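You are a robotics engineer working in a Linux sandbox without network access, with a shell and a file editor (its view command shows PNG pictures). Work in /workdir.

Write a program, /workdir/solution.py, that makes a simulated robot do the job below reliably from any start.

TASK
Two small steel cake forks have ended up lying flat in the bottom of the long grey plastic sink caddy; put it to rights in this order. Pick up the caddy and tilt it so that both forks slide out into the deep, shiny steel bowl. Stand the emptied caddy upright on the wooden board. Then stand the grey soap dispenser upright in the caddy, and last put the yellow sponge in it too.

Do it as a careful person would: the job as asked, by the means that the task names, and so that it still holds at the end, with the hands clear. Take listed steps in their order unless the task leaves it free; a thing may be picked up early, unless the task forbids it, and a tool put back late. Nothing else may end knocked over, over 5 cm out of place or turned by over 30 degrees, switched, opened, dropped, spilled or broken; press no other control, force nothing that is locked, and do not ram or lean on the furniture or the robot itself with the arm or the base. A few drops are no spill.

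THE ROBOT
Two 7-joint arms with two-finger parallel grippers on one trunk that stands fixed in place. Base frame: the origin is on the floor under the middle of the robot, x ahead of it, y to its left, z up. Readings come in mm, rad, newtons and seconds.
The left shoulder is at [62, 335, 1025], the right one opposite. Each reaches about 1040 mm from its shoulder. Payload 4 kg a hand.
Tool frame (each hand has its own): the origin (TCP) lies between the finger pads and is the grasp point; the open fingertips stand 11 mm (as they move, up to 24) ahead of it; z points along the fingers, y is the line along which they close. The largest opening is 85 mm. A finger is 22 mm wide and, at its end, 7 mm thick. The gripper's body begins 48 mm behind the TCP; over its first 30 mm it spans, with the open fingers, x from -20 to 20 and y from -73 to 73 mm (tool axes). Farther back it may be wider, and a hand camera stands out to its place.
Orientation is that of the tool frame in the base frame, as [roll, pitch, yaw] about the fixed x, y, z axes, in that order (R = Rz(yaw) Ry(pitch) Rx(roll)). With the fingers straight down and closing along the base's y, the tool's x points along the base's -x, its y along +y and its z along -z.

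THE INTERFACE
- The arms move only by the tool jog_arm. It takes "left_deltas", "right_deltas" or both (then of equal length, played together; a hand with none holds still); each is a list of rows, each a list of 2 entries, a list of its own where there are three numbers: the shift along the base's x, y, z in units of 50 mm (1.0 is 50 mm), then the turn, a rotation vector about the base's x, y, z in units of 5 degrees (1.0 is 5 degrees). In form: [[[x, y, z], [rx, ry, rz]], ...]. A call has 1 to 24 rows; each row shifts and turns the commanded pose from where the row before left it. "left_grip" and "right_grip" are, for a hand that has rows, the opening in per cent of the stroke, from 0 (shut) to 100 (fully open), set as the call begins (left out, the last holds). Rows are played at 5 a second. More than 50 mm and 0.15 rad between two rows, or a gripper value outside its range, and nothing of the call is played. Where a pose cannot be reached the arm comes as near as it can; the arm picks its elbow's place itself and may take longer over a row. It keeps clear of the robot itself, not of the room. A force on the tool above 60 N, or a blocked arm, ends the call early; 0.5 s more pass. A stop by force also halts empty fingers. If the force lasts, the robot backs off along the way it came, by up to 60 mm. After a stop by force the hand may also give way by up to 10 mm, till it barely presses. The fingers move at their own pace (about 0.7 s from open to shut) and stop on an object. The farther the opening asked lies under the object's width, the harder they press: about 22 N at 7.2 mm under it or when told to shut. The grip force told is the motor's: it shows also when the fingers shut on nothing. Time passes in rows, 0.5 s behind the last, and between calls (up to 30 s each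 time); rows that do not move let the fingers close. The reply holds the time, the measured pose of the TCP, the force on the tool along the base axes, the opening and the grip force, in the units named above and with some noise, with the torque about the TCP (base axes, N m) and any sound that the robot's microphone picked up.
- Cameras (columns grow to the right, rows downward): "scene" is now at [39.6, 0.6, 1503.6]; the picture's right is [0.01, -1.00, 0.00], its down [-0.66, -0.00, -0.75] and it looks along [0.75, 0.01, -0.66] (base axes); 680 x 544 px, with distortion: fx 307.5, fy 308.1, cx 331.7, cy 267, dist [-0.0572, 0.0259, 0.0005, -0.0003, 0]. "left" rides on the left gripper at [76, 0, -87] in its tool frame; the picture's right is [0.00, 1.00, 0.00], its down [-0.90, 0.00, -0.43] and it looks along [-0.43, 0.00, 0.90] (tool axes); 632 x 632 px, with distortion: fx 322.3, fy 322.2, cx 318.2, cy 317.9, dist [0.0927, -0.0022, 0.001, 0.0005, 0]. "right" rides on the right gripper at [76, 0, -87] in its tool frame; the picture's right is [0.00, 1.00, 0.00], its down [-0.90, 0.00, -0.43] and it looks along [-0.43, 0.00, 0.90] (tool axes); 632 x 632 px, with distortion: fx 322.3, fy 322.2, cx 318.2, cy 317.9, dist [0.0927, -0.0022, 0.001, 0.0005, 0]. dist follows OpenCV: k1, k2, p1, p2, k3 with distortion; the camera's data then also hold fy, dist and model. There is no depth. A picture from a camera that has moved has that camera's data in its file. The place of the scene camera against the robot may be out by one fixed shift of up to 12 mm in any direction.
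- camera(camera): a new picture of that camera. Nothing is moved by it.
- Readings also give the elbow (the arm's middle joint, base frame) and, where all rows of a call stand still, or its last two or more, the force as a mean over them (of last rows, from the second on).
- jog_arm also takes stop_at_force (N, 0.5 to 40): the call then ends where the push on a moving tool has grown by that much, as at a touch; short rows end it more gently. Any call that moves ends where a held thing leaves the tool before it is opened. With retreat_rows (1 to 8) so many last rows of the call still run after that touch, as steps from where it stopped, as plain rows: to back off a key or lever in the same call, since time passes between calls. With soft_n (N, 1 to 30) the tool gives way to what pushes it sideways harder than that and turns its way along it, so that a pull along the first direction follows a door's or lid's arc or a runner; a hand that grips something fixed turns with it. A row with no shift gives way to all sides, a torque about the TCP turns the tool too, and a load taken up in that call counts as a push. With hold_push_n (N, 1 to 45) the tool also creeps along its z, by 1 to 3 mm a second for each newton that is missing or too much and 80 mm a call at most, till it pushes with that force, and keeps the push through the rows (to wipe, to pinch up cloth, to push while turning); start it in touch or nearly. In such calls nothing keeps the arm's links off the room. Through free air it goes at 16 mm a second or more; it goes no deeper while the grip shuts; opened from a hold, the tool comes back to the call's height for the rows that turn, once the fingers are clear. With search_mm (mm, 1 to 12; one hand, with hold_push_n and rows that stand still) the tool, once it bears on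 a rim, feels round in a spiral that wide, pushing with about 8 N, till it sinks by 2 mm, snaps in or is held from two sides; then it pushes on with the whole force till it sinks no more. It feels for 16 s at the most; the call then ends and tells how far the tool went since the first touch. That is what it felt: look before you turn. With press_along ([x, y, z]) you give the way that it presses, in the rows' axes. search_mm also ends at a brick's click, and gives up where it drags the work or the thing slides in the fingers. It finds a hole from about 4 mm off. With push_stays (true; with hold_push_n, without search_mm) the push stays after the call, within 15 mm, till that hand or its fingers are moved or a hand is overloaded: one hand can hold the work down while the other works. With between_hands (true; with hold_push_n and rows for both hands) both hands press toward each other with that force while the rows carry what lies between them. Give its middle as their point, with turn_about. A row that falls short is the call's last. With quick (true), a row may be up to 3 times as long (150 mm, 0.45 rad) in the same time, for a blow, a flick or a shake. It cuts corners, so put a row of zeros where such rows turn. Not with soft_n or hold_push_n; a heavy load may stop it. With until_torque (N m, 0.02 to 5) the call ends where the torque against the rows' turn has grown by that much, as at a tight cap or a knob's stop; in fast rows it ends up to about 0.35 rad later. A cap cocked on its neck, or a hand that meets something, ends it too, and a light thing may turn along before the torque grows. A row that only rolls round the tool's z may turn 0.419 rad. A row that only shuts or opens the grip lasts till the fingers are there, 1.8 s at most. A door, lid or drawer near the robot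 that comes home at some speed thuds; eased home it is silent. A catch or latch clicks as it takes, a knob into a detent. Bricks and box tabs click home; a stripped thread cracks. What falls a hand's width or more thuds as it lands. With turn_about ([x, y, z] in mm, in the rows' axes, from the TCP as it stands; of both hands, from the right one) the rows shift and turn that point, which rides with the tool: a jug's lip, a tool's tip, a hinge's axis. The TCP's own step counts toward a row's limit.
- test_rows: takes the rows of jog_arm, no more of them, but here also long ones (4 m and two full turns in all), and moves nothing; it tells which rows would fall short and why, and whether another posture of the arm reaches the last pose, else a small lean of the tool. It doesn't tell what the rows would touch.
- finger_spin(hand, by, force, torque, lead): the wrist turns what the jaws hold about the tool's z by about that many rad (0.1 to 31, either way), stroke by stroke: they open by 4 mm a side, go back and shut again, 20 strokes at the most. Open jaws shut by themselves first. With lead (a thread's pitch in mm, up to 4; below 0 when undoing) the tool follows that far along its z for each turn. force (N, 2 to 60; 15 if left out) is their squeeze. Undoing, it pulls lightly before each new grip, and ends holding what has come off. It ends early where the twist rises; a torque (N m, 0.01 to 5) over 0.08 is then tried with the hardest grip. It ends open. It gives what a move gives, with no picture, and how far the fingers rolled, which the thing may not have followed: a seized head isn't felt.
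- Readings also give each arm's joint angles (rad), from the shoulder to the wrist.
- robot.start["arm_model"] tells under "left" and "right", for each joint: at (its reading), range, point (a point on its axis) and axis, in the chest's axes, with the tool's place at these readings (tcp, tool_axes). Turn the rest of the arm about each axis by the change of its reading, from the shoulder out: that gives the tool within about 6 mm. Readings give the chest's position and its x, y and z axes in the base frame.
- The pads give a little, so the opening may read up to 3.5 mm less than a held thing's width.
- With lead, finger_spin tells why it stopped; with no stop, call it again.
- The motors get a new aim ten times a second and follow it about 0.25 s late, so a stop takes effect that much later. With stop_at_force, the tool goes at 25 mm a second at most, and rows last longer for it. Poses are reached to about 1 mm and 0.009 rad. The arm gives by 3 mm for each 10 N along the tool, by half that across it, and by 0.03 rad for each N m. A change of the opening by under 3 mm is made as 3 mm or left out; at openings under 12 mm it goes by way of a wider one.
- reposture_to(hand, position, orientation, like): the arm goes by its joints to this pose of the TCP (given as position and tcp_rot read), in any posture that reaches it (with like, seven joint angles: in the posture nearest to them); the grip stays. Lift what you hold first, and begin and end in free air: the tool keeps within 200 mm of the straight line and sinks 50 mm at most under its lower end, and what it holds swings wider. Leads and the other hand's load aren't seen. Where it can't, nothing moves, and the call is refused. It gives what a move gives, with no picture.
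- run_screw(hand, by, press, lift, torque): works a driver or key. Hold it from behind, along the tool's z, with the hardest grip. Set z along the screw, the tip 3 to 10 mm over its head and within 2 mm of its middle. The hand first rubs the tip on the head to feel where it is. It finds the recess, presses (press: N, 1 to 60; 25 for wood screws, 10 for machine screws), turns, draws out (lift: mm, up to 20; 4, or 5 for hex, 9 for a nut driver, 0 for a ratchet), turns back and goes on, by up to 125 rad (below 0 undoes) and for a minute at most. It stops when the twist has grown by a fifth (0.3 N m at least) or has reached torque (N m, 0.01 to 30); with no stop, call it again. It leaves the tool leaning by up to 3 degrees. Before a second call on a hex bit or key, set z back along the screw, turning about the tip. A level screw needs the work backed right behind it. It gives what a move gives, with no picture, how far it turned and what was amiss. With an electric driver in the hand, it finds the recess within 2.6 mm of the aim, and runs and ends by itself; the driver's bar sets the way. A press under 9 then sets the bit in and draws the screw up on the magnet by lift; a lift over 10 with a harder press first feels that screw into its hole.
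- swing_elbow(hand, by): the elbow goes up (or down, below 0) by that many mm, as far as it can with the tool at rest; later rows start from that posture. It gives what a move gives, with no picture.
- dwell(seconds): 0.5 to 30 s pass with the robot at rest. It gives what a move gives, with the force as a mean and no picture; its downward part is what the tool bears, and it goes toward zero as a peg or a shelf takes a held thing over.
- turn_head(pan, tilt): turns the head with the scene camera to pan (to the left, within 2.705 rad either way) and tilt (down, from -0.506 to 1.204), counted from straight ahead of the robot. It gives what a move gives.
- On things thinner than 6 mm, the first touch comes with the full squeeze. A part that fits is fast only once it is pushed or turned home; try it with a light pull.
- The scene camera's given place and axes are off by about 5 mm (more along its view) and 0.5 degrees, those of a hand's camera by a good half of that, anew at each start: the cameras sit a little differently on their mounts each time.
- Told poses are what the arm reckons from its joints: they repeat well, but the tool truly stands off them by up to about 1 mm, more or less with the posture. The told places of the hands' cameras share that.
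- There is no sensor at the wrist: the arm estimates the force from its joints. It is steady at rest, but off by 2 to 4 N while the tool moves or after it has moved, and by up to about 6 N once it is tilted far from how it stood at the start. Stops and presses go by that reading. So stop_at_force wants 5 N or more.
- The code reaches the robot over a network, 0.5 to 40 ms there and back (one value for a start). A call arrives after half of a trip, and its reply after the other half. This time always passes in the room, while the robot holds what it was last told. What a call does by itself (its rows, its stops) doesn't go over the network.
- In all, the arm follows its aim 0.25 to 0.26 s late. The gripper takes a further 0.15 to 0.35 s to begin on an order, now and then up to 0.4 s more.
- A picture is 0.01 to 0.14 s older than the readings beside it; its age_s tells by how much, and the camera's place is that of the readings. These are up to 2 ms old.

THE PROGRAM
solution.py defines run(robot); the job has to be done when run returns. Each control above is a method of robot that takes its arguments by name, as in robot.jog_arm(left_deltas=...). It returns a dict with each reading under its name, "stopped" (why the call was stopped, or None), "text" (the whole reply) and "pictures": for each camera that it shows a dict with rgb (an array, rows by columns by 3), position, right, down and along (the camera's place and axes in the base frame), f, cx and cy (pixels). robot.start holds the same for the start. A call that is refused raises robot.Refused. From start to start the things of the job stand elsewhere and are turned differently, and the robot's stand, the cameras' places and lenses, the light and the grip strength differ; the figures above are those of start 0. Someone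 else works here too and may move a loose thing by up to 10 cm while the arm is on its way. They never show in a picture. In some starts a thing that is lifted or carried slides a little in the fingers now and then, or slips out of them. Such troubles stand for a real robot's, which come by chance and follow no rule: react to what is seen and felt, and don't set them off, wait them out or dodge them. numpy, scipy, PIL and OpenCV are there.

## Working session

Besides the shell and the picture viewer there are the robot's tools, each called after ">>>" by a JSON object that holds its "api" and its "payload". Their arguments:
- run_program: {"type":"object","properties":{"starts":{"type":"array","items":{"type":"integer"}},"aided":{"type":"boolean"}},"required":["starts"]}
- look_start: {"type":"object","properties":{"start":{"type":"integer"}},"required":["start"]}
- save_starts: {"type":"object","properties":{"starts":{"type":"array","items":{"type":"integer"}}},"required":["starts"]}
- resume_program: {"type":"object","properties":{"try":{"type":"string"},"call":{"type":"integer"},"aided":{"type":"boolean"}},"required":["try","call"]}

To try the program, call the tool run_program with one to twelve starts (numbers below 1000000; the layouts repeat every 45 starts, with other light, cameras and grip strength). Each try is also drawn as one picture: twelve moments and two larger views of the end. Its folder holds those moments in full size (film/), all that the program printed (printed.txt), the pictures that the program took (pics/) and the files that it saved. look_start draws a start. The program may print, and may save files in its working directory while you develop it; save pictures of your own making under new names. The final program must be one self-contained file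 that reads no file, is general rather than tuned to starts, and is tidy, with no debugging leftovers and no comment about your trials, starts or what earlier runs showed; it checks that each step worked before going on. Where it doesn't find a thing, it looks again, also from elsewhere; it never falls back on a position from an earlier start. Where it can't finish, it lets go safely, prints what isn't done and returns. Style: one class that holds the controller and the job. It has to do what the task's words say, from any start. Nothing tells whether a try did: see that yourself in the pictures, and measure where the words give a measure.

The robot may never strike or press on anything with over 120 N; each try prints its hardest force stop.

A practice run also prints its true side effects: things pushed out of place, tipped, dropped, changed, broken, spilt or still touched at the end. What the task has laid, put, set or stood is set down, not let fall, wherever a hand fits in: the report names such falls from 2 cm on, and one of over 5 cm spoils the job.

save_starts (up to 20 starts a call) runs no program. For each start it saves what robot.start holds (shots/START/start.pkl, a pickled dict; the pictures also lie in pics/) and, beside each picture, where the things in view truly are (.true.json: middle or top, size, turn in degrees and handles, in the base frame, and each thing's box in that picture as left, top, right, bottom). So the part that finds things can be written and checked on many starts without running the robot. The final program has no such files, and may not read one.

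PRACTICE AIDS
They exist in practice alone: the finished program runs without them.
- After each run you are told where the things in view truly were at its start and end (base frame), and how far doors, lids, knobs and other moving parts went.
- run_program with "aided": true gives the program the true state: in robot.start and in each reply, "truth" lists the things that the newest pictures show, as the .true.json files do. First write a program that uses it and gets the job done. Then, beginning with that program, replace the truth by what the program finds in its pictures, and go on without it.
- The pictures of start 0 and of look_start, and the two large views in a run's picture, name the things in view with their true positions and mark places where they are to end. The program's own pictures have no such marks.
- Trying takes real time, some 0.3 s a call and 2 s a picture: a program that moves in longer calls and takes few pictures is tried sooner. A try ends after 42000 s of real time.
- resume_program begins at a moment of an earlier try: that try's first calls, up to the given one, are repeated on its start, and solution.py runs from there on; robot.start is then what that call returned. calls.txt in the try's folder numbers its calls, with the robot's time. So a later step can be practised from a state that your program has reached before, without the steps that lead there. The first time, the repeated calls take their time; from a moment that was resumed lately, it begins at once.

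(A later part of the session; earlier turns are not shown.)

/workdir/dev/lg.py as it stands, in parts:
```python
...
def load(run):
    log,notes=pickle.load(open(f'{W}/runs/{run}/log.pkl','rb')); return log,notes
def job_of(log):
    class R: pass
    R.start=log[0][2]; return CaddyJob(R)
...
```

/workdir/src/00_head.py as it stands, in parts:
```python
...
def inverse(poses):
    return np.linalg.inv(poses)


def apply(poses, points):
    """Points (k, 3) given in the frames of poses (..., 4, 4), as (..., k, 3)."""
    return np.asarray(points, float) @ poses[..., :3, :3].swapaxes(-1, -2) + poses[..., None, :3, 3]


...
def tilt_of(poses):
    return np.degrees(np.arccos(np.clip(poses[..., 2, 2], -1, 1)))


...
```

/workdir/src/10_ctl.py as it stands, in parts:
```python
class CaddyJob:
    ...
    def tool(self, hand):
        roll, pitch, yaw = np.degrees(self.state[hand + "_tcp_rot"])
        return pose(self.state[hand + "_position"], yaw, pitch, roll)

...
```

```bash
cd /workdir && cat src/40_job.py src/30_aided.py src/9*
```

```text
    # ----------------------------------------------------------------------------- looking

    def free_hands(self):
        return [hand for hand in HANDS if not self.held or self.held[1] != hand]

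    def look_at(self, point, distance, views=()):
        """Pictures of a point by a free hand, from another side than the views given."""
        heading, lean = combinations(range(0, 360, 30), (5, 20, 35, 48))
        tools = tool_pose(point, heading, lean) @ pose((-60, 0, 87 - distance))
        extra = 0.1 * lean
        for view in views:
            extra += (8 - np.linalg.norm(tools[:, :3, 3] - view["position"], axis=1) / 35).clip(0)
        hand = self.go_to_best(self.free_hands(), tools, extra)
        if not hand:
            return []
        view = self.snap(hand)
        self.rest(hand)
        return [view]

    def overview(self):
        return [self.snap(camera) for camera in ("scene", *HANDS)]

    def survey(self):
        """Finds the kitchen's fittings and all the things of the job."""
        self.register()
        for hand in HANDS:
            self.rest(hand)
        head, *views = self.overview()
        for number, point in enumerate(apply(self.room, SURVEY)):
            views += self.look_at(point, 400)
            if number < 2:
                continue
            for name in SOLIDS:
                place = self.find(name, views) if name not in self.things else None
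                if place is not None:
                    self.things[name] = place
            if len(self.things) == len(SOLIDS):
                return self.calibrate_head(head)
        raise GiveUp("cannot find the " + ", ".join(set(SOLIDS) - set(self.things)))

    def locate(self, name, views):
        """Brings a thing's place up to date, with more pictures if these do not show it."""
        prior = self.things.pop(name, None)
        points = list(apply(self.room, SURVEY))
        if prior is not None:
            points = [apply(prior, [(0, 0, 40)])[0]] * 2 + points
        place = self.find(name, views, prior)
        while place is None and points:
            views = views + self.look_at(points.pop(0), 400, views)
            place = self.find(name, views, prior)
        if place is None:
            raise GiveUp(f"cannot find the {name}")
        self.things[name] = place

    def has_moved(self, name, views, tolerance):
        """Locates a thing anew and tells whether it is off where it was thought to be."""
        corners = combinations((-40, 40), (-20, 20), (0,)).T if name != "bowl" else [(0, 0, 0)]
        before = apply(self.things[name], corners)
        self.locate(name, views)
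        return np.linalg.norm(apply(self.things[name], corners) - before, axis=1).max() > tolerance

    def is_holding(self, name, hand):
        return self.opening(hand) > HOLDS[name].least and self.state[hand + "_grip_force"] > 2

    def check_load(self):
        """Makes sure that the thing is still held and measures how; gives how far it has slid."""
        name, hand, grip = self.held
        if not self.is_holding(name, hand):
            self.held = None
            del self.things[name]
            raise Mishap(f"the {name} slipped out")
        self.held = name, hand, self.measure_load()
        return np.linalg.norm(inverse(self.held[2])[:3, 3] - inverse(grip)[:3, 3])

    # ----------------------------------------------------------------------------- the job

    @staticmethod
    def grips_for(name, grasps):
        """The thing's poses in the tool frame; the caddy's x points away from the hand."""
        grips = inverse(grasps)
        return grips @ pose(yaw=180.0 * (grasps[..., 0, 3] > 0)) if name == "caddy" else grips

    def options_for(self, name):
        def onward(hand, q, tools, grasps):
            if name == "caddy" and not self.poured:
                return self.plan_pour(hand, q, tools, self.grips_for(name, grasps))[0]
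            return self.plan_delivery(hand, q, tools, self.grips_for(name, grasps), name)[0]

        return self.plan_grasp(name, *self.grasps(name), HOLDS[name].wide, onward)

    def rate_ends(self):
        """Prices each end of the caddy for the dispenser by how well the sponge goes in after it."""
        dispenser, costs = self.things["dispenser"], []
        for end in (1, -1):
            self.things["dispenser"] = self.things["caddy"] @ pose((end * DISPENSER_SEAT, 0, CADDY_WALL), 90)
            options = self.options_for("sponge")
            costs.append(min(options[0][0], 40) if options else 50)
        self.things["dispenser"], self.end_costs = dispenser, np.array(costs) - min(costs)

    def pick_up(self, name):
        """Takes a thing and lifts it clear of where it stood."""
        hold = HOLDS[name]
        for cost, hand, q, grasp in self.options_for(name)[:6]:
            if self.travel(hand, q, hold.wide):
                break
        else:
            raise Mishap(f"no way to reach the {name}")
        print("grasp", name, hand, round(cost), grasp[:3, 3].round(), tilt_of(grasp).round())
        standoff = self.tool(hand)
        try:
            self.close_on(name, hand, grasp)
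        except Mishap:
            self.grip(hand, hold.wide)
            self.follow(hand, standoff, stride=15)
            raise
        self.held = name, hand, self.grips_for(name, inverse(self.things[name]) @ self.tool(hand))
        self.follow(hand, shifted(self.tool(hand), (0, 0, 35)), stride=8)
        if self.check_load() > 10:
            raise Mishap(f"the {name} slid in the fingers")

    def close_on(self, name, hand, grasp):
        """Goes in along the fingers, looking twice more on the way, and shuts them on a thing."""
        planned = self.things[name]
        goal = planned @ grasp
        for distance in (STANDOFF, 40):
            if not self.follow(hand, backed(goal, distance), stride=20):
                raise Mishap(f"the way to the {name} is blocked")
            place = self.find(name, [self.snap(hand)], self.things[name])
            if place is None:
                raise Mishap(f"the {name} is no longer there")
            self.things[name] = place
            change = inverse(planned) @ place
            if np.linalg.norm(change[:3, 3]) > 20 or abs(yaw_of(change)) > (30 if name == "dispenser" else 12):
                raise Mishap(f"the {name} has moved")
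            goal = (place @ pose(yaw=-yaw_of(change)) if name == "dispenser" else place) @ grasp
        if not self.follow(hand, np.array([backed(goal, 35), goal]), stride=5, stop_at_force=12):
            raise Mishap(f"the fingers ran into something at the {name}")
        self.grip(hand, HOLDS[name].squeeze)
        if not self.is_holding(name, hand):
            raise Mishap(f"the fingers missed the {name}")

    def pour(self):
        """Tilts the held caddy over the bowl until no fork is left in it."""
        _, hand, _ = self.held
        for _ in range(5):
            cost, paths, headings = self.plan_pour(
                hand, self.joints(hand)[None], self.tool(hand)[None], self.held[2][None])
            if cost[0] >= UNFIT:
                raise Mishap("no way to the bowl")
            arrived = self.follow(hand, paths[0, :-1], stride=22, sweep=0.08)
            self.check_load()
            if not self.has_moved("bowl", self.overview(), 20) and arrived:
                break
        else:
            raise Mishap("cannot bring the caddy to the bowl")
        for tilts in (POUR_TILTS[:2], POUR_TILTS[2:], POUR_TILTS[-2:], POUR_TILTS[-2:]):
            self.follow(hand, self.pouring_poses(headings[0], tilts) @ inverse(self.held[2]), 8, 0.035)
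            self.call("dwell", seconds=0.7)
            self.check_load()
            place = self.tool(hand) @ self.held[2]
            if tilt_of(place) > 105 and not self.sees_forks(place, [self.snap(hand)]):
                self.poured = True
                return
        raise Mishap("the forks stay in the caddy")

    def deliver(self, support, goals=None):
        """Carries the held thing to its place, lowers it till it stands and lets it go."""
        name, hand, _ = self.held
        for _ in range(5):
            cost, paths = self.plan_delivery(hand, self.joints(hand)[None], self.tool(hand)[None],
                                             self.held[2][None], name, goals)
            if cost[0] >= UNFIT:
                break
            goal = paths[0, -1] @ self.held[2]
            arrived = self.follow(hand, paths[0, :-3], stride=22, sweep=0.08)
            self.check_load()
            if support:
                before = self.things[support]
                if self.has_moved(support, self.overview(), 15):
                    continue
                goal = self.things[support] @ inverse(before) @ goal
            if arrived and self.lower(goal):
                return self.let_go()
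        raise Mishap(f"cannot set the {name} down")

    def lower(self, goal):
        """Lowers the held thing to a pose; if it meets something above that, lifts it again."""
        name, hand, grip = self.held
        top, end = self.tool(hand), goal @ inverse(grip)
        height = max(top[2, 3] - end[2, 3], 12)
        above = shifted(end, (0, 0, height))
        self.follow(hand, above, stride=10, sweep=0.04)
        if self.follow(hand, shifted(end, (0, 0, 12)), stride=5, stop_at_force=10):
            self.follow(hand, shifted(end, (0, 0, -3)), stride=2, stop_at_force=7)
        gap = self.tool(hand)[2, 3] - end[2, 3]
        print(" down", round(gap, 1))
        if gap < 12:
            return True
        self.follow(hand, above, stride=10)
        self.check_load()
        return False

    def let_go(self):
        name, hand, grip = self.held
        self.things[name], self.held = self.tool(hand) @ grip, None
        self.grip(hand, width_between_pads(name, grip) + HOLDS[name].release)
        self.follow(hand, backed(self.tool(hand), STANDOFF), stride=15)

    def make_safe(self):
        """Sets down what is held, where it came from, and takes both hands away."""
        if self.held:
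            name, hand, grip = self.held
            origin, place = self.things[name], self.tool(hand) @ grip
            close = np.linalg.norm((place - origin)[:2, 3]) < 30 and place[2, 3] - origin[2, 3] < 60
            if close and self.lower(origin):
                self.let_go()
            else:
                self.deliver(None, (origin @ pose(yaw=np.arange(0, 360, 15)), 0, ()))
        for hand in HANDS:
            self.rest(hand)

    def is_placed(self, name):
        """Whether a thing, as last seen, stands where the job wants it."""
        support = "board" if name == "caddy" else "caddy"
        within = inverse(self.things[support]) @ self.things[name]
        x, y, z = apply(within, [(0, 0, 15)])[0]
        if name == "caddy":
            return self.poured and np.hypot(x, y) < 35 and tilt_of(within) < 8
        return abs(x) < 80 and abs(y) < 25 and z < 45 and (name == "sponge" or tilt_of(within) < 10)

    def inspect(self, name):
        """Looks into the caddy from above and tells whether a thing's step is done."""
        views = self.look_at(apply(self.things["caddy"], [(0, 0, 40)])[0], 330) + self.overview()
        for other in SOLIDS:
            self.locate(other, views)
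        if self.sees_forks(self.things["caddy"], views[:1]):
            self.poured = False
        return self.is_placed(name)

    def errand(self, name):
        """Takes a thing to its place, trying again after mishaps."""
        for _ in range(6):
            try:
                if name == "dispenser":
                    self.rate_ends()
                self.pick_up(name)
                if name == "caddy" and not self.poured:
                    self.pour()
                self.deliver("board" if name == "caddy" else "caddy")
                if self.inspect(name):
                    return
            except Mishap as mishap:
                print(f"Trying again: {mishap}.")
                self.make_safe()
                self.locate(name, self.overview())
                if self.is_placed(name):
                    return
        raise GiveUp(f"the {name} is not in its place")

    def run(self):
        try:
            self.survey()
            for name in HOLDS:
                self.errand(name)
        except (GiveUp, Mishap) as trouble:
            print("Not done:", trouble)
        self.make_safe()

    NAMES={'caddy':'sink caddy','bowl':'small steel mixing bowl','board':'sandwich board','sponge':'dish sponge','dispenser':'washing-up liquid dispenser'}
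    def snap(self, camera):
        r=self.call('camera',camera=camera); self.robot.note(self,camera)
        return {'truth':r['truth'],'position':np.array(r['pictures'][camera]['position'])}
    def register(self):
        sp=[t for t in self.robot.start['truth'] if t['name']=='dish sponge'][0]['centre']
        self.room=(pose(yaw=45) if sp[1]>-500 else pose((sp[0]-450,0,0)))@pose((447,-480,0))
    def find(self,name,views,prior=None):
        for v in views[::-1]:
            for t in v['truth']:
                if t['name']==self.NAMES[name] and 'centre' in t:
                    if 'corners' in t:
                        c=np.array(t['corners']); d=c[1]-c[0]
                        p=pose((*t['centre'][:2],t['top_z']-30),np.degrees(np.arctan2(d[1],d[0]))+(0 if np.linalg.norm(d)>np.linalg.norm(c[2]-c[1]) else 90))
                    else:
                        if t['tilt']>20: raise GiveUp('tipped '+name)
                        p=pose((*t['centre'][:2],t['foot_top_z'][0]),t['yaw']-90*(name=='dispenser'))
                    if prior is not None and name!='dispenser' and (inverse(prior)@p)[0,0]<0: p=p@pose(yaw=180)
                    return p
    def calibrate_head(self,view): pass
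    def measure_load(self):
        name,hand,grip=self.held
        v=self.snap(hand); p=self.tool(hand)@grip; h={'caddy':27.5,'dispenser':62.5,'sponge':15}[name]
        for t in v['truth']:
            if t['name']==self.NAMES[name] and 'centre' in t:
                d=np.array(t['centre'])-apply(p,[(0,0,h)])[0]
                if np.linalg.norm(d)>6: print('  load',name,d.round(),'tilt',tilt_of(p).round(),t.get('tilt'),'w',self.opening(hand))
                if name=='caddy' and np.linalg.norm(d)<14: return grip
                return inverse(self.tool(hand))@shifted(p,d)
        print('  load not seen'); return grip
    def sees_forks(self,place,views):
        F=[apply(inverse(place),[t['centre']])[0] for v in views for t in v['truth'] if t['name']=='cake fork']
        return any(abs(f[0])<95 and abs(f[1])<40 and -10<f[2]<40 for f in F)

def run(robot):
    CaddyJob(robot).run()

class Logger:
    def __init__(s, robot):
        s.r=robot; s.start=robot.start; s.Refused=robot.Refused; s.log=[('start',{},{k:v for k,v in robot.start.items() if k!='pictures'})]; s.notes={}
    def note(s,job,camera):
        import inspect
        s.notes[len(s.log)-1]=dict(camera=camera,held=job.held,things=dict(job.things),room=job.room,state={k:v for k,v in job.state.items() if k!='pictures'},stack=[f.function for f in inspect.stack()[2:8] if f.function[0]!='<'])
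    def __getattr__(s, name):
        def f(**k):
            try: r=getattr(s.r,name)(**k)
            except s.Refused as e:
                s.log.append((name,k,{'refused':str(e)})); print('REFUSED',name,e); raise
            s.log.append((name,k,{a:b for a,b in r.items() if a!='pictures'}))
            if r.get('stopped') and 'stop_at_force' not in k: print('STOPPED',len(s.log)-1,name,r['stopped'])
            return r
        return f
def run(robot):
    import pickle
    L=Logger(robot); job=CaddyJob(L)
    try: job.run()
    finally: pickle.dump((L.log,L.notes),open('log.pkl','wb'))
```

```bash
cd /workdir && ls dev runs; cat dev/common.py dev/lg.py dev/lg2.py dev/ed.py dev/mont.py; cat dev/fake.py dev/runfake.sh
```

```text
dev:
base.py
cab.py
common.py
dbg1.py
dbg2.py
dbg3.py
ed.py
fake.py
fitik.py
kin.py
lg.py
lg2.py
log.pkl
meas.py
mont.py
ortho.py
ov.py
overlay.py
plantest.py
runfake.sh
spheres.py
summ.py
topview.py

runs:
003_start4
004_start4
005_start4
006_start12
006_start16
007_start16
008_start0
008_start1
008_start16
008_start19
008_start30
008_start8
009_start15
009_start2
009_start22
009_start27
009_start3
009_start31
009_start34
009_start7
import json,pickle,os,sys
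import numpy as np, cv2
W='/workdir'
def truth(s):
    T={}
    for c in ['scene','left','right']:
        j=json.load(open(f'{W}/shots/{s}/pics/000_{c}.true.json'))
        for t in j['things']:
            if 'centre' in t: T[t['name']]=t
    return T
def start(s): return pickle.load(open(f'{W}/shots/{s}/start.pkl','rb'))
def Rz(a): c,s=np.cos(a),np.sin(a); return np.array([[c,-s,0],[s,c,0],[0,0,1.]])
def room(s):
    "returns R,t with p_room=R p+t"
    sp=truth(s)['dish sponge']['centre']
    if sp[1]>-500: return Rz(-np.pi/4),np.zeros(3)
    return np.eye(3),np.array([450-sp[0],0,0.])
def loadpic(path):
    p=json.load(open(path[:-4]+'.json')); p['rgb']=cv2.imread(path)[:,:,::-1].copy()
    for k in('position','right','down','along','dist'): p[k]=np.array(p[k],float)
    return p
def proj(p,P):
    P=np.asarray(P,float); d=P-p['position']
    z=d@p['along']; x=d@p['right']/z; y=d@p['down']/z
    k1,k2,p1,p2,k3=p['dist']; r2=x*x+y*y; f=1+k1*r2+k2*r2*r2+k3*r2**3
    xd=x*f+2*p1*x*y+p2*(r2+2*x*x); yd=y*f+p1*(r2+2*y*y)+2*p2*x*y
    u=np.stack([p['f']*xd+p['cx'],p['fy']*yd+p['cy']],-1)
    u[(z<1)|(r2>3)]=-1e4
    return u
def ray(p,uv):
    K=np.array([[p['f'],0,p['cx']],[0,p['fy'],p['cy']],[0,0,1]])
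    n=cv2.undistortPoints(np.asarray(uv,float).reshape(-1,1,2),K,np.asarray(p['dist'],float)).reshape(-1,2)
    d=n[:,:1]*p['right']+n[:,1:]*p['down']+p['along']
    return d/np.linalg.norm(d,axis=1,keepdims=True)
def toroom(p,s):
    R,t=room(s); q=dict(p); q['position']=R@p['position']+t
    for k in('right','down','along'): q[k]=R@p[k]
    return q
def tri(rays):
    A=np.zeros((3,3));b=np.zeros(3)
    for o,d in rays:
        M=np.eye(3)-np.outer(d,d);A+=M;b+=M@o
    return np.linalg.solve(A,b)
from common import *
exec(''.join(open(W+'/src/'+f).read() for f in('00_head.py','10_ctl.py','20_plan.py')))
def load(run):
    log,notes=pickle.load(open(f'{W}/runs/{run}/log.pkl','rb')); return log,notes
def job_of(log):
    class R: pass
    R.start=log[0][2]; return CaddyJob(R)
if __name__=='__main__':
    log,notes=load(sys.argv[1]); j=job_of(log); room=[n['room'] for n in notes.values() if n['room'] is not None][-1]
    for i in range(int(sys.argv[2]),int(sys.argv[3])+1):
        n,k,r=log[i]
        if n=='camera': print(i,'camera',k['camera'],notes.get(i,{}).get('stack')); continue
        h=k.get('hand') or ('left' if 'left_deltas' in k else 'right')
        if h+'_position' not in r: print(i,n,r); continue
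        j.state=r; _,P,_=j.forward(h,j.joints(h)[None]); f=lambda p:apply(inverse(room),[p])[0].round().astype(int)
        print(i,n,h[0],len(k.get(h+'_deltas',[])),'tcp',f(r[h+'_position']),'wrist',f(P[0,5]),'elb',f(P[0,3]),'w',r[h+'_grip_width'],r[h+'_grip_force'],'F',r[h+'_force'],(r['stopped'] or '')[:30])
from lg import *
log,notes=load(sys.argv[1]); name=sys.argv[4] if len(sys.argv)>4 else 'sink caddy'
for i in range(int(sys.argv[2]),int(sys.argv[3])+1):
    n,k,r=log[i]
    if n=='camera': continue
    h=k.get('hand') or ('left' if 'left_deltas' in k else 'right')
    T=[t for t in r.get('truth',[]) if 'centre' in t]
    print(i,n[:3],len(k.get(h+'_deltas',[])),r['time_s'],np.round(r[h+'_position']),np.round(r[h+'_joint angles'],1),r[h+'_grip_width'],[(t['centre'],t.get('tilt')) for t in T if t['name']==name],[t['centre'][2] for t in T if t['name']=='cake fork'],r['text'][r['text'].find('out of reach')-60:][:160] if 'out of reach' in r['text'] else '',(r['stopped'] or '')[:60])
def edit(p,*pairs):
    p='/workdir/'+p; s=open(p).read()
    for a,b in pairs:
        assert a in s,(p,a)
        s=s.replace(a,b)
    open(p,'w').write(s)
def between(p,a,b,new):
    p='/workdir/'+p; s=open(p).read(); i=s.index(a); k=s.index(b,i) if b else len(s)
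    open(p,'w').write(s[:i]+new+s[k:])
import sys,cv2,glob,numpy as np
# mont.py cols scale files...
cols=int(sys.argv[1]); sc=float(sys.argv[2]); fs=sys.argv[3:]
ims=[]
for f in fs:
    i=cv2.imread(f); c=np.zeros((632,680,3),np.uint8) if any('scene' in g for g in fs) else np.zeros((632,632,3),np.uint8)
    if i.shape[0]>632 or i.shape[1]>c.shape[1]:
        k=min(632/i.shape[0],c.shape[1]/i.shape[1]); i=cv2.resize(i,None,fx=k,fy=k)
    c[:i.shape[0],:i.shape[1]]=i
    c=cv2.resize(c,None,fx=sc,fy=sc,interpolation=cv2.INTER_AREA); cv2.putText(c,f.split('/')[-1][:-4],(4,14),0,.45,(0,255,255)); ims.append(c)
while len(ims)%cols: ims.append(ims[0]*0)
cv2.imwrite('/workdir/pics/z.png',np.vstack([np.hstack(ims[i:i+cols]) for i in range(0,len(ims),cols)]))
from common import *
import time,io,contextlib
exec(''.join(open(W+'/src/'+f).read() for f in('00_head.py','10_ctl.py','20_plan.py','30_aided.py','40_job.py')))
N=CaddyJob.NAMES; H={'caddy':27.5,'dispenser':62.5,'sponge':15,'bowl':55,'board':6}
class Fake:
    class Refused(Exception): pass
    def __init__(s,n,seed=0):
        s.start=start(n); s.start['truth']=list(truth(n).values()); s.st={k:v for k,v in s.start.items() if k!='pictures'}
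        s.j=j=CaddyJob(s); j.register(); s.P={k:j.find(k,[{'truth':s.start['truth']}]) for k in N}; s.held=None; s.calls=0; s.pics=0; s.worst={}
        if seed:
            r=np.random.default_rng(seed*100+n)
            for k in N:
                for _ in range(200):
                    a=r.uniform(0,6.28); p=shifted(s.P[k],r.uniform(30,100)*np.array([np.cos(a),np.sin(a),0]))@pose(yaw=r.uniform(-20,20))
                    b=np.array(SOLIDS[k],float); pts=combinations(np.linspace(b[:,0].min(),b[:,1].max(),5),np.linspace(b[:,2].min(),b[:,3].max(),5),(6,60)).T*(.85 if k in('bowl',) else 1)
                    C=apply(p,pts)[None]; R=np.zeros(len(pts)); rp=apply(inverse(j.room),C[0])
                    B=np.concatenate([blocks(j.room,FITTINGS)]+[blocks(s.P[o],SOLIDS[o]) for o in N if o!=k])
                    if clearance(C,R,B)[0]>8 and not ((rp[:,0]<5)&(rp[:,1]>-5)).any() and np.hypot(rp[:,0]-SINK[0],rp[:,1]-SINK[1]).min()>185: s.P[k]=p; break
    def note(s,*a): pass
    def put(s,h,q):
        T=s.j.forward(h,q[None])[0][0]; s.st=dict(s.st); s.st[h+'_joint angles']=q.tolist(); s.st[h+'_position']=T[:3,3].tolist(); s.st[h+'_tcp_rot']=Rotation.from_matrix(T[:3,:3]).as_euler('xyz').tolist(); s.j.state=s.st
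        if s.held and s.held[1]==h: s.P[s.held[0]]=T@s.held[2]
        C,R=s.j.body(h,q[None],s.j.opening(h))
        for k,B in [('room',blocks(s.j.room,FITTINGS))]+[(k,blocks(s.P[k],SOLIDS[k])) for k in('bowl',)]: s.worst[k]=min(s.worst.get(k,999),round(clearance(C,R,B)[0]))
    def jog_arm(s,**k):
        s.calls+=1; s.st=dict(s.st,text='',stopped=None); s.j.state=s.st
        for h in HANDS:
            if h+'_grip' in k:
                w=k[h+'_grip']*.85; T=s.j.tool(h)
                if s.held and s.held[1]==h and w>s.st[h+'_grip_width']: s.P[s.held[0]]=shifted(s.P[s.held[0]],(0,0,3)); s.held=None
                elif w<s.st[h+'_grip_width']:
                    for n,wd in(('sponge',43),('dispenser',55),('caddy',6)):
                        l=apply(inverse(s.P[n]),[T[:3,3]])[0]
                        if w<wd and abs(l[2])<135 and (np.hypot(*l[:2])<15 if n!='caddy' else abs(l[0])<105 and abs(l[1])<48 and l[2]<60): w=wd; s.held=(n,h,inverse(T)@s.P[n]); break
                s.st[h+'_grip_width']=w; s.st[h+'_grip_force']=20*bool(s.held)
            T=s.j.tool(h)
            for d,w in k.get(h+'_deltas',[]):
                assert np.linalg.norm(d)<=1.001 and np.linalg.norm(w)*5<=8.6
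                T=shifted(T,np.array(d)*50); T[:3,:3]=Rotation.from_rotvec(np.radians(w)*5).as_matrix()@T[:3,:3]
                q,m=s.j.solve(h,s.j.joints(h)[None],T[None],5); s.put(h,q[0])
                if m[0]>3: s.st['text']='out of reach'; print('OUT OF REACH'); break
        return s.st
    def reposture_to(s,hand,position,orientation,like):
        s.calls+=1; s.st=dict(s.st,text='',stopped=None)
        for q in np.linspace(s.j.joints(hand),like,6)[1:]: s.put(hand,q)
        return s.st
    def camera(s,camera):
        s.pics+=1; T=[]
        for k,p in s.P.items():
            t=dict(name=N[k],centre=apply(p,[(0,0,H[k])])[0].tolist(),yaw=yaw_of(p)+90*(k=='dispenser'),tilt=tilt_of(p)*(k!='sponge'),foot_top_z=[p[2,3],0]); T.append(t)
        return dict(truth=T,pictures={camera:dict(position=s.j.tool(camera)[:3,3] if camera!='scene' else np.zeros(3))})
    def __getattr__(s,n): return lambda **k: s.st
if __name__=='__main__':
    seed=int(os.environ.get('SEED',0))
    for n in map(int,sys.argv[1:]):
        f=Fake(n,seed); t=time.time(); o=io.StringIO()
        with contextlib.redirect_stdout(sys.stdout if os.environ.get('V') else o): CaddyJob(f).run()
        L=o.getvalue().splitlines()
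        print(n,f.calls,f.pics,list(f.worst.values()),' '.join(l.split()[2][0]+l.split()[3] for l in L if l.startswith('grasp')),sorted({l for l in L if l[0] in'TNO'}),flush=True)
#!/bin/bash
export OMP_NUM_THREADS=1
(SEED=$1 python3 fake.py $(seq 0 34) > /tmp/a.txt 2>&1 &  SEED=$2 python3 fake.py $(seq 0 34) > /tmp/b.txt 2>&1; wait)
f(){ sed "s/Trying again://g; s/Not done: the//; s/is not in its place/FAIL/; s/no way to reach the/noway/g; s/[]['.,]//g" $1 | cut -d' ' -f1,4- | cut -c1-$2; }
paste <(f /tmp/a.txt 60) <(f /tmp/b.txt 90)
```

View /workdir/start0/pics/000_scene.png

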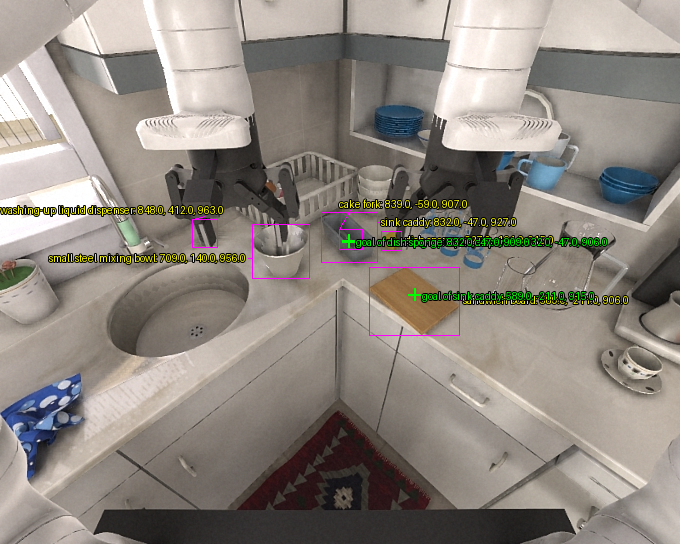

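```bash
cd /workdir/dev && cat > forks.py <<'E'
from lg import *
log,notes=load(sys.argv[1]); j=job_of(log)
pics=sorted(os.listdir(f'{W}/runs/{sys.argv[1]}/pics')); pics=[p for p in pics if p.endswith('png') and not p.startswith('000')]
for i,n in sorted(notes.items()):
    if n['held'] and n['held'][0]=='caddy':
        j.state=n['state']; h=n['held'][1]; place=j.tool(h)@n['held'][2]
        T=log[i][2]['truth']
        F=[(apply(inverse(place),[t['centre']])[0].round().tolist(),round(t.get('yaw',0)),round(t.get('tilt',0))) for t in T if t['name']=='cake fork' and 'centre' in t]
        g=inverse(n['held'][2])
        down=place[:3,:3].T@np.array([0,0,-1.])
        print(i,n['camera'],n['stack'][:2],'tilt',round(tilt_of(place)),'down',down.round(2),'tcp',g[:3,3].round(),F)
E
python3 forks.py 009_start7; python3 forks.py 009_start34; ls ../runs/009_start7/pics | grep png | tr '\n' ' '
```

```text
31 right ['measure_load', 'check_load'] tilt 1 down [ 0.01 -0.01 -1.  ] tcp [-54.  40.  47.] [([1.0, -11.0, 8.0], -143, 4), ([0.0, 17.0, 9.0], -144, 4)]
34 right ['measure_load', 'check_load'] tilt 75 down [ 0.96  0.12 -0.26] tcp [-54.  40.  47.] [([27.0, 7.0, 10.0], -6, 75), ([27.0, 26.0, 11.0], -24, 75)]
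35 scene ['overview', 'pour'] tilt 75 down [ 0.96  0.12 -0.26] tcp [-54.  40.  47.] [([27.0, 7.0, 10.0], -6, 75), ([27.0, 26.0, 11.0], -24, 75)]
36 left ['overview', 'pour'] tilt 75 down [ 0.96  0.12 -0.26] tcp [-54.  40.  47.] [([27.0, 6.0, 10.0], -6, 75), ([27.0, 26.0, 11.0], -24, 75)]
37 right ['overview', 'pour'] tilt 75 down [ 0.96  0.12 -0.26] tcp [-54.  40.  47.] [([27.0, 6.0, 10.0], -6, 75), ([27.0, 26.0, 11.0], -24, 75)]
40 right ['measure_load', 'check_load'] tilt 88 down [ 1.   -0.   -0.04] tcp [-54.  40.  47.] [([28.0, -3.0, 9.0], 78, 88), ([27.0, 26.0, 19.0], 155, 95)]
43 right ['measure_load', 'check_load'] tilt 118 down [ 0.88 -0.    0.47] tcp [-54.  40.  47.] [([140.0, -33.0, 102.0], -117, 118), ([27.0, 26.0, 19.0], 176, 125)]
44 right ['pour', 'errand'] tilt 118 down [ 0.88 -0.    0.47] tcp [-54.  40.  47.] [([140.0, -33.0, 102.0], -117, 118), ([27.0, 26.0, 19.0], 176, 125)]
47 right ['measure_load', 'check_load'] tilt 118 down [0.88 0.   0.47] tcp [-54.  40.  47.] [([140.0, -32.0, 101.0], -117, 118), ([28.0, 26.0, 19.0], 177, 125)]
48 right ['pour', 'errand'] tilt 118 down [0.88 0.   0.47] tcp [-54.  40.  47.] [([140.0, -32.0, 101.0], -117, 118), ([28.0, 26.0, 19.0], 177, 125)]
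51 right ['measure_load', 'check_load'] tilt 118 down [0.88 0.   0.47] tcp [-54.  40.  47.] [([140.0, -32.0, 102.0], -117, 118), ([27.0, 27.0, 19.0], 177, 125)]
52 right ['pour', 'errand'] tilt 118 down [0.88 0.   0.47] tcp [-54.  40.  47.] [([140.0, -32.0, 102.0], -117, 118), ([27.0, 27.0, 19.0], 177, 125)]
55 right ['measure_load', 'check_load'] tilt 0 down [-0.01 -0.   -1.  ] tcp [-54.  40.  47.] [([-10.0, 214.0, -86.0], -117, 118), ([26.0, 26.0, 10.0], -141, 4)]
78 right ['measure_load', 'check_load'] tilt 1 down [ 0.01 -0.01 -1.  ] tcp [-55.  40.  47.] [([-8.0, 211.0, 30.0], -117, 118), ([26.0, 27.0, 10.0], -141, 4)]
81 right ['measure_load', 'check_load'] tilt 75 down [ 0.96  0.12 -0.25] tcp [-55.  40.  47.] [([178.0, -26.0, 32.0], -117, 118), ([26.0, 27.0, 11.0], -23, 75)]
82 scene ['overview', 'pour'] tilt 75 down [ 0.96  0.12 -0.25] tcp [-55.  40.  47.] [([178.0, -26.0, 32.0], -117, 118), ([26.0, 27.0, 11.0], -23, 75)]
83 left ['overview', 'pour'] tilt 75 down [ 0.96  0.12 -0.25] tcp [-55.  40.  47.] [([178.0, -26.0, 32.0], -117, 118), ([25.0, 27.0, 11.0], -23, 75)]
84 right ['overview', 'pour'] tilt 75 down [ 0.96  0.12 -0.25] tcp [-55.  40.  47.] [([178.0, -26.0, 32.0], -117, 118), ([25.0, 27.0, 11.0], -23, 75)]
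87 right ['measure_load', 'check_load'] tilt 88 down [ 1.   -0.01 -0.04] tcp [-55.  40.  47.] [([162.0, -33.0, 66.0], -117, 118), ([26.0, 28.0, 11.0], 62, 89)]
90 right ['measure_load', 'check_load'] tilt 118 down [ 0.88 -0.    0.47] tcp [-55.  40.  47.] [([141.0, -32.0, 102.0], -117, 118), ([27.0, 28.0, 19.0], 176, 125)]
91 right ['pour', 'errand'] tilt 118 down [ 0.88 -0.    0.47] tcp [-55.  40.  47.] [([141.0, -32.0, 102.0], -117, 118), ([27.0, 28.0, 19.0], 176, 125)]
94 right ['measure_load', 'check_load'] tilt 118 down [0.88 0.   0.47] tcp [-55.  40.  47.] [([140.0, -31.0, 100.0], -117, 118), ([27.0, 27.0, 19.0], 176, 125)]
95 right ['pour', 'errand'] tilt 118 down [0.88 0.   0.47] tcp [-55.  40.  47.] [([140.0, -31.0, 100.0], -117, 118), ([27.0, 27.0, 19.0], 176, 125)]
98 right ['measure_load', 'check_load'] tilt 118 down [ 0.88 -0.    0.47] tcp [-55.  40.  47.] [([140.0, -32.0, 102.0], -117, 118), ([28.0, 28.0, 19.0], 176, 125)]
99 right ['pour', 'errand'] tilt 118 down [ 0.88 -0.    0.47] tcp [-55.  40.  47.] [([140.0, -32.0, 102.0], -117, 118), ([28.0, 28.0, 19.0], 176, 125)]
102 right ['measure_load', 'check_load'] tilt 0 down [ 0. -0. -1.] tcp [-55.  40.  47.] [([-9.0, 211.0, -87.0], -117, 118), ([26.0, 28.0, 10.0], -140, 4)]
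125 right ['measure_load', 'check_load'] tilt 1 down [ 0.01 -0.01 -1.  ] tcp [-55.  41.  47.] [([-8.0, 209.0, 31.0], -117, 118), ([26.0, 29.0, 10.0], -140, 4)]
128 right ['measure_load', 'check_load'] tilt 76 down [ 0.96  0.12 -0.25] tcp [-55.  41.  47.] [([178.0, -25.0, 34.0], -117, 118), ([26.0, 28.0, 11.0], -23, 75)]
129 scene ['overview', 'pour'] tilt 76 down [ 0.96  0.12 -0.25] tcp [-55.  41.  47.] [([178.0, -25.0, 34.0], -117, 118), ([26.0, 28.0, 11.0], -23, 75)]
130 left ['overview', 'pour'] tilt 76 down [ 0.96  0.12 -0.25] tcp [-55.  41.  47.] [([178.0, -25.0, 34.0], -117, 118), ([26.0, 28.0, 11.0], -23, 75)]
131 right ['overview', 'pour'] tilt 76 down [ 0.96  0.12 -0.25] tcp [-55.  41.  47.] [([178.0, -25.0, 34.0], -117, 118), ([26.0, 28.0, 11.0], -23, 75)]
134 right ['measure_load', 'check_load'] tilt 88 down [ 1.    0.   -0.04] tcp [-55.  41.  47.] [([166.0, -26.0, 70.0], -122, 123), ([167.0, -32.0, 85.0], -142, 123)]
137 right ['measure_load', 'check_load'] tilt 118 down [0.88 0.   0.47] tcp [-55.  41.  47.] [([140.0, -26.0, 106.0], -122, 123), ([134.0, -32.0, 120.0], -141, 124)]
138 right ['pour', 'errand'] tilt 118 down [0.88 0.   0.47] tcp [-55.  41.  47.] [([140.0, -26.0, 106.0], -122, 123), ([134.0, -32.0, 120.0], -141, 124)]
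141 right ['measure_load', 'check_load'] tilt 0 down [ 0.  0. -1.] tcp [-55.  41.  47.] [([354.0, 205.0, -86.0], -122, 123), ([351.0, 221.0, -87.0], -141, 124)]
142 scene ['overview', 'deliver'] tilt 0 down [ 0.  0. -1.] tcp [-55.  41.  47.] [([354.0, 205.0, -86.0], -122, 123), ([351.0, 221.0, -87.0], -141, 124)]
143 left ['overview', 'deliver'] tilt 0 down [ 0.  0. -1.] tcp [-55.  41.  47.] [([354.0, 205.0, -86.0], -122, 123), ([351.0, 221.0, -87.0], -141, 124)]
144 right ['overview', 'deliver'] tilt 0 down [ 0.  0. -1.] tcp [-55.  41.  47.] [([354.0, 205.0, -86.0], -122, 123), ([351.0, 221.0, -87.0], -141, 124)]
35 right ['measure_load', 'check_load'] tilt 1 down [ 0.    0.02 -1.  ] tcp [-55. -40.  46.] [([-0.0, -17.0, 9.0], 169, 5), ([-1.0, 12.0, 7.0], 169, 5)]
38 right ['measure_load', 'check_load'] tilt 74 down [ 0.96 -0.1  -0.27] tcp [-55. -40.  46.] [([24.0, -27.0, 8.0], 65, 74), ([23.0, -7.0, 7.0], 47, 74)]
39 scene ['overview', 'pour'] tilt 74 down [ 0.96 -0.1  -0.27] tcp [-55. -40.  46.] [([24.0, -27.0, 8.0], 65, 74), ([23.0, -7.0, 7.0], 47, 74)]
40 left ['overview', 'pour'] tilt 74 down [ 0.96 -0.1  -0.27] tcp [-55. -40.  46.] [([24.0, -27.0, 8.0], 65, 74), ([23.0, -7.0, 7.0], 47, 74)]
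41 right ['overview', 'pour'] tilt 74 down [ 0.96 -0.1  -0.27] tcp [-55. -40.  46.] [([24.0, -27.0, 8.0], 65, 74), ([23.0, -7.0, 7.0], 47, 74)]
44 right ['measure_load', 'check_load'] tilt 88 down [ 1.   -0.   -0.04] tcp [-55. -40.  46.] [([24.0, -26.0, 8.0], 6, 88), ([25.0, 2.0, 7.0], -33, 88)]
47 right ['measure_load', 'check_load'] tilt 118 down [0.88 0.   0.47] tcp [-55. -40.  46.] [([25.0, -26.0, 17.0], -131, 125)]
48 right ['pour', 'errand'] tilt 118 down [0.88 0.   0.47] tcp [-55. -40.  46.] [([25.0, -26.0, 17.0], -131, 125)]
51 right ['measure_load', 'check_load'] tilt 118 down [0.88 0.   0.47] tcp [-55. -40.  46.] [([25.0, -26.0, 17.0], -132, 125)]
52 right ['pour', 'errand'] tilt 118 down [0.88 0.   0.47] tcp [-55. -40.  46.] [([25.0, -26.0, 17.0], -132, 125)]
55 right ['measure_load', 'check_load'] tilt 118 down [ 0.88 -0.    0.47] tcp [-55. -40.  46.] [([25.0, -26.0, 17.0], -132, 125)]
56 right ['pour', 'errand'] tilt 118 down [ 0.88 -0.    0.47] tcp [-55. -40.  46.] [([25.0, -26.0, 17.0], -132, 125)]
59 right ['measure_load', 'check_load'] tilt 0 down [ 0.01 -0.   -1.  ] tcp [-55. -40.  46.] [([25.0, -26.0, 10.0], 167, 3), ([-44.0, 210.0, -86.0], -17, 63)]
82 right ['measure_load', 'check_load'] tilt 1 down [ 0.    0.02 -1.  ] tcp [-55. -41.  45.] [([26.0, -26.0, 10.0], 167, 4), ([-45.0, 212.0, 37.0], -17, 63)]
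85 right ['measure_load', 'check_load'] tilt 75 down [ 0.96 -0.1  -0.26] tcp [-55. -41.  45.] [([25.0, -27.0, 9.0], 66, 75), ([168.0, -81.0, 44.0], -17, 63)]
86 scene ['overview', 'pour'] tilt 75 down [ 0.96 -0.1  -0.26] tcp [-55. -41.  45.] [([25.0, -27.0, 9.0], 66, 75), ([168.0, -81.0, 44.0], -17, 63)]
87 left ['overview', 'pour'] tilt 75 down [ 0.96 -0.1  -0.26] tcp [-55. -41.  45.] [([25.0, -27.0, 9.0], 66, 75), ([168.0, -81.0, 44.0], -17, 63)]
88 right ['overview', 'pour'] tilt 75 down [ 0.96 -0.1  -0.26] tcp [-55. -41.  45.] [([25.0, -28.0, 8.0], 66, 75), ([168.0, -81.0, 44.0], -17, 63)]
91 right ['measure_load', 'check_load'] tilt 88 down [ 1.    0.   -0.04] tcp [-55. -41.  45.] [([24.0, -28.0, 8.0], -1, 88), ([163.0, -45.0, 92.0], -17, 63)]
94 right ['measure_load', 'check_load'] tilt 118 down [0.89 0.   0.46] tcp [-55. -41.  45.] [([25.0, -27.0, 16.0], -131, 125), ([127.0, -44.0, 121.0], -17, 63)]
95 right ['pour', 'errand'] tilt 118 down [0.89 0.   0.46] tcp [-55. -41.  45.] [([25.0, -27.0, 16.0], -131, 125), ([127.0, -44.0, 121.0], -17, 63)]
98 right ['measure_load', 'check_load'] tilt 118 down [0.88 0.   0.47] tcp [-55. -41.  45.] [([25.0, -27.0, 17.0], -131, 125), ([128.0, -45.0, 122.0], -17, 63)]
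99 right ['pour', 'errand'] tilt 118 down [0.88 0.   0.47] tcp [-55. -41.  45.] [([25.0, -27.0, 17.0], -131, 125), ([128.0, -45.0, 122.0], -17, 63)]
102 right ['measure_load', 'check_load'] tilt 118 down [ 0.88 -0.    0.47] tcp [-55. -41.  45.] [([25.0, -27.0, 17.0], -131, 125), ([127.0, -46.0, 123.0], -17, 63)]
103 right ['pour', 'errand'] tilt 118 down [ 0.88 -0.    0.47] tcp [-55. -41.  45.] [([25.0, -27.0, 17.0], -131, 125), ([127.0, -46.0, 123.0], -17, 63)]
106 right ['measure_load', 'check_load'] tilt 0 down [-0. -0. -1.] tcp [-55. -41.  45.] [([25.0, -27.0, 9.0], 167, 3), ([-44.0, 211.0, -86.0], -17, 63)]
131 right ['measure_load', 'check_load'] tilt 1 down [ 0.    0.02 -1.  ] tcp [-55. -41.  45.] [([26.0, -26.0, 9.0], 166, 4), ([-43.0, 216.0, 38.0], -17, 63)]
134 right ['measure_load', 'check_load'] tilt 74 down [ 0.96 -0.08 -0.28] tcp [-55. -41.  45.] [([25.0, -27.0, 9.0], 75, 74), ([166.0, -70.0, 30.0], -17, 63)]
135 scene ['overview', 'pour'] tilt 74 down [ 0.96 -0.08 -0.28] tcp [-55. -41.  45.] [([25.0, -27.0, 9.0], 75, 74), ([166.0, -70.0, 30.0], -17, 63)]
136 left ['overview', 'pour'] tilt 74 down [ 0.96 -0.08 -0.28] tcp [-55. -41.  45.] [([25.0, -27.0, 9.0], 75, 74), ([166.0, -70.0, 30.0], -17, 63)]
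137 right ['overview', 'pour'] tilt 74 down [ 0.96 -0.08 -0.28] tcp [-55. -41.  45.] [([25.0, -27.0, 9.0], 75, 74), ([166.0, -70.0, 30.0], -17, 63)]
140 right ['measure_load', 'check_load'] tilt 88 down [ 1.   -0.   -0.03] tcp [-55. -41.  45.] [([25.0, -27.0, 8.0], 14, 88), ([163.0, -43.0, 80.0], -17, 63)]
143 right ['measure_load', 'check_load'] tilt 118 down [ 0.88 -0.    0.47] tcp [-55. -41.  45.] [([26.0, -27.0, 15.0], -117, 125), ([133.0, -44.0, 112.0], -17, 63)]
144 right ['pour', 'errand'] tilt 118 down [ 0.88 -0.    0.47] tcp [-55. -41.  45.] [([26.0, -27.0, 15.0], -117, 125), ([133.0, -44.0, 112.0], -17, 63)]
147 right ['measure_load', 'check_load'] tilt 118 down [ 0.88 -0.    0.47] tcp [-55. -41.  45.] [([26.0, -26.0, 16.0], -117, 125), ([133.0, -44.0, 112.0], -17, 63)]
148 right ['pour', 'errand'] tilt 118 down [ 0.88 -0.    0.47] tcp [-55. -41.  45.] [([26.0, -26.0, 16.0], -117, 125), ([133.0, -44.0, 112.0], -17, 63)]
151 right ['measure_load', 'check_load'] tilt 118 down [0.88 0.   0.47] tcp [-55. -41.  45.] [([26.0, -27.0, 16.0], -116, 124), ([134.0, -43.0, 111.0], -17, 63)]
152 right ['pour', 'errand'] tilt 118 down [0.88 0.   0.47] tcp [-55. -41.  45.] [([26.0, -27.0, 16.0], -116, 124), ([134.0, -43.0, 111.0], -17, 63)]
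155 right ['measure_load', 'check_load'] tilt 1 down [-0.    0.01 -1.  ] tcp [-55. -41.  45.] [([25.0, -27.0, 9.0], 92, 3), ([-219.0, 16.0, -84.0], -17, 63)]
178 right ['measure_load', 'check_load'] tilt 1 down [ 0.    0.02 -1.  ] tcp [-54. -39.  45.] [([27.0, -23.0, 9.0], 92, 4), ([-218.0, 18.0, 33.0], -17, 63)]
180 right ['measure_load', 'check_load'] tilt 72 down [ 0.95 -0.01 -0.3 ] tcp [-54. -39.  45.] [([26.0, -24.0, 8.0], 74, 73), ([168.0, -43.0, 19.0], -17, 63)]
181 scene ['overview', 'pour'] tilt 72 down [ 0.95 -0.01 -0.3 ] tcp [-54. -39.  45.] [([26.0, -24.0, 8.0], 74, 73), ([168.0, -43.0, 19.0], -17, 63)]
182 left ['overview', 'pour'] tilt 72 down [ 0.95 -0.01 -0.3 ] tcp [-54. -39.  45.] [([26.0, -24.0, 8.0], 74, 73), ([168.0, -43.0, 19.0], -17, 63)]
183 right ['overview', 'pour'] tilt 72 down [ 0.95 -0.01 -0.3 ] tcp [-54. -39.  45.] [([26.0, -24.0, 8.0], 74, 73), ([168.0, -43.0, 19.0], -17, 63)]
186 right ['measure_load', 'check_load'] tilt 88 down [ 1.   -0.01 -0.04] tcp [-54. -39.  45.] [([26.0, -24.0, 8.0], 51, 88), ([161.0, -41.0, 69.0], -17, 63)]
189 right ['measure_load', 'check_load'] tilt 118 down [0.88 0.   0.47] tcp [-54. -39.  45.] [([27.0, -24.0, 16.0], -103, 125), ([138.0, -39.0, 104.0], -17, 63)]
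190 right ['pour', 'errand'] tilt 118 down [0.88 0.   0.47] tcp [-54. -39.  45.] [([27.0, -24.0, 16.0], -103, 125), ([138.0, -39.0, 104.0], -17, 63)]
193 right ['measure_load', 'check_load'] tilt 118 down [0.88 0.   0.47] tcp [-54. -39.  45.] [([27.0, -24.0, 16.0], -103, 125), ([139.0, -40.0, 102.0], -17, 63)]
194 right ['pour', 'errand'] tilt 118 down [0.88 0.   0.47] tcp [-54. -39.  45.] [([27.0, -24.0, 16.0], -103, 125), ([139.0, -40.0, 102.0], -17, 63)]
197 right ['measure_load', 'check_load'] tilt 118 down [0.88 0.   0.47] tcp [-54. -39.  45.] [([27.0, -24.0, 16.0], -103, 125), ([139.0, -39.0, 102.0], -17, 63)]
198 right ['pour', 'errand'] tilt 118 down [0.88 0.   0.47] tcp [-54. -39.  45.] [([27.0, -24.0, 16.0], -103, 125), ([139.0, -39.0, 102.0], -17, 63)]
201 right ['measure_load', 'check_load'] tilt 0 down [ 0.  0. -1.] tcp [-54. -39.  45.] [([26.0, -24.0, 17.0], 78, 7), ([-215.0, -42.0, -86.0], -17, 63)]
224 right ['measure_load', 'check_load'] tilt 1 down [-0.   -0.02 -1.  ] tcp [-56.  41.  46.] [([25.0, -19.0, 7.0], 78, 4), ([-217.0, -38.0, 35.0], -17, 63)]
226 right ['measure_load', 'check_load'] tilt 72 down [ 0.95 -0.01 -0.31] tcp [-56.  41.  46.] [([25.0, -20.0, 6.0], 56, 72), ([166.0, -30.0, 14.0], -17, 63)]
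227 scene ['overview', 'pour'] tilt 72 down [ 0.95 -0.01 -0.31] tcp [-56.  41.  46.] [([25.0, -20.0, 6.0], 56, 72), ([166.0, -30.0, 14.0], -17, 63)]
228 left ['overview', 'pour'] tilt 72 down [ 0.95 -0.01 -0.31] tcp [-56.  41.  46.] [([25.0, -20.0, 6.0], 56, 72), ([166.0, -30.0, 14.0], -17, 63)]
229 right ['overview', 'pour'] tilt 72 down [ 0.95 -0.01 -0.31] tcp [-56.  41.  46.] [([25.0, -19.0, 6.0], 56, 72), ([166.0, -30.0, 14.0], -17, 63)]
232 right ['measure_load', 'check_load'] tilt 88 down [ 1.   -0.   -0.03] tcp [-56.  41.  46.] [([24.0, -20.0, 6.0], 6, 88), ([162.0, -45.0, 80.0], -17, 63)]
235 right ['measure_load', 'check_load'] tilt 118 down [ 0.88 -0.    0.47] tcp [-56.  41.  46.] [([134.0, -43.0, 111.0], -19, 63)]
236 right ['pour', 'errand'] tilt 118 down [ 0.88 -0.    0.47] tcp [-56.  41.  46.] [([134.0, -43.0, 111.0], -19, 63)]
239 right ['measure_load', 'check_load'] tilt 0 down [ 0.  0. -1.] tcp [-56.  41.  46.] [([-380.0, -195.0, -24.0], -19, 63)]
240 scene ['overview', 'deliver'] tilt 0 down [ 0.  0. -1.] tcp [-56.  41.  46.] [([-375.0, -128.0, -27.0], 63, 58), ([-380.0, -195.0, -24.0], -19, 63)]
241 left ['overview', 'deliver'] tilt 0 down [ 0.  0. -1.] tcp [-56.  41.  46.] [([-375.0, -128.0, -27.0], 63, 58), ([-380.0, -195.0, -24.0], -19, 63)]
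242 right ['overview', 'deliver'] tilt 0 down [ 0.  0. -1.] tcp [-56.  41.  46.] [([-375.0, -128.0, -27.0], 63, 58), ([-380.0, -195.0, -24.0], -19, 63)]
000_left.png 000_right.png 000_scene.png 006_scene.png 007_left.png 008_right.png 011_left.png 017_right.png 022_left.png 032_right.png 034_right.png 039_right.png 043_right.png 044_scene.png 045_left.png 046_right.png 049_right.png 053_right.png 054_right.png 058_right.png 059_right.png 062_right.png 063_right.png 067_right.png 080_scene.png 081_left.png 082_right.png 088_right.png 090_right.png 095_right.png 099_right.png 100_scene.png 101_left.png 102_right.png 105_right.png 109_right.png 110_right.png 113_right.png 114_right.png 118_right.png 119_right.png 123_right.png 135_scene.png 136_left.png 137_right.png 142_right.png 145_right.png 149_right.png 153_right.png 154_scene.png 155_left.png 156_right.png 159_right.png 162_right.png 163_right.png 167_right.png 168_scene.png 169_left.png 170_right.png 179_right.png 182_scene.png 183_left.png 184_right.png 192_left.png 194_left.png 198_left.png 202_left.png 203_scene.png 204_left.png 205_right.png 213_right.png 215_scene.png 216_left.png 217_right.png 223_right.png 225_right.png 230_right.png 232_right.png 233_scene.png 234_left.png 235_right.png 245_right.png 248_scene.png 249_left.png 250_right.png 
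```

```bash
cd /workdir && python3 dev/mont.py 3 0.8 runs/009_start7/pics/{039,043,049,053,059,067}_right.png
```

```text
(no output)
```

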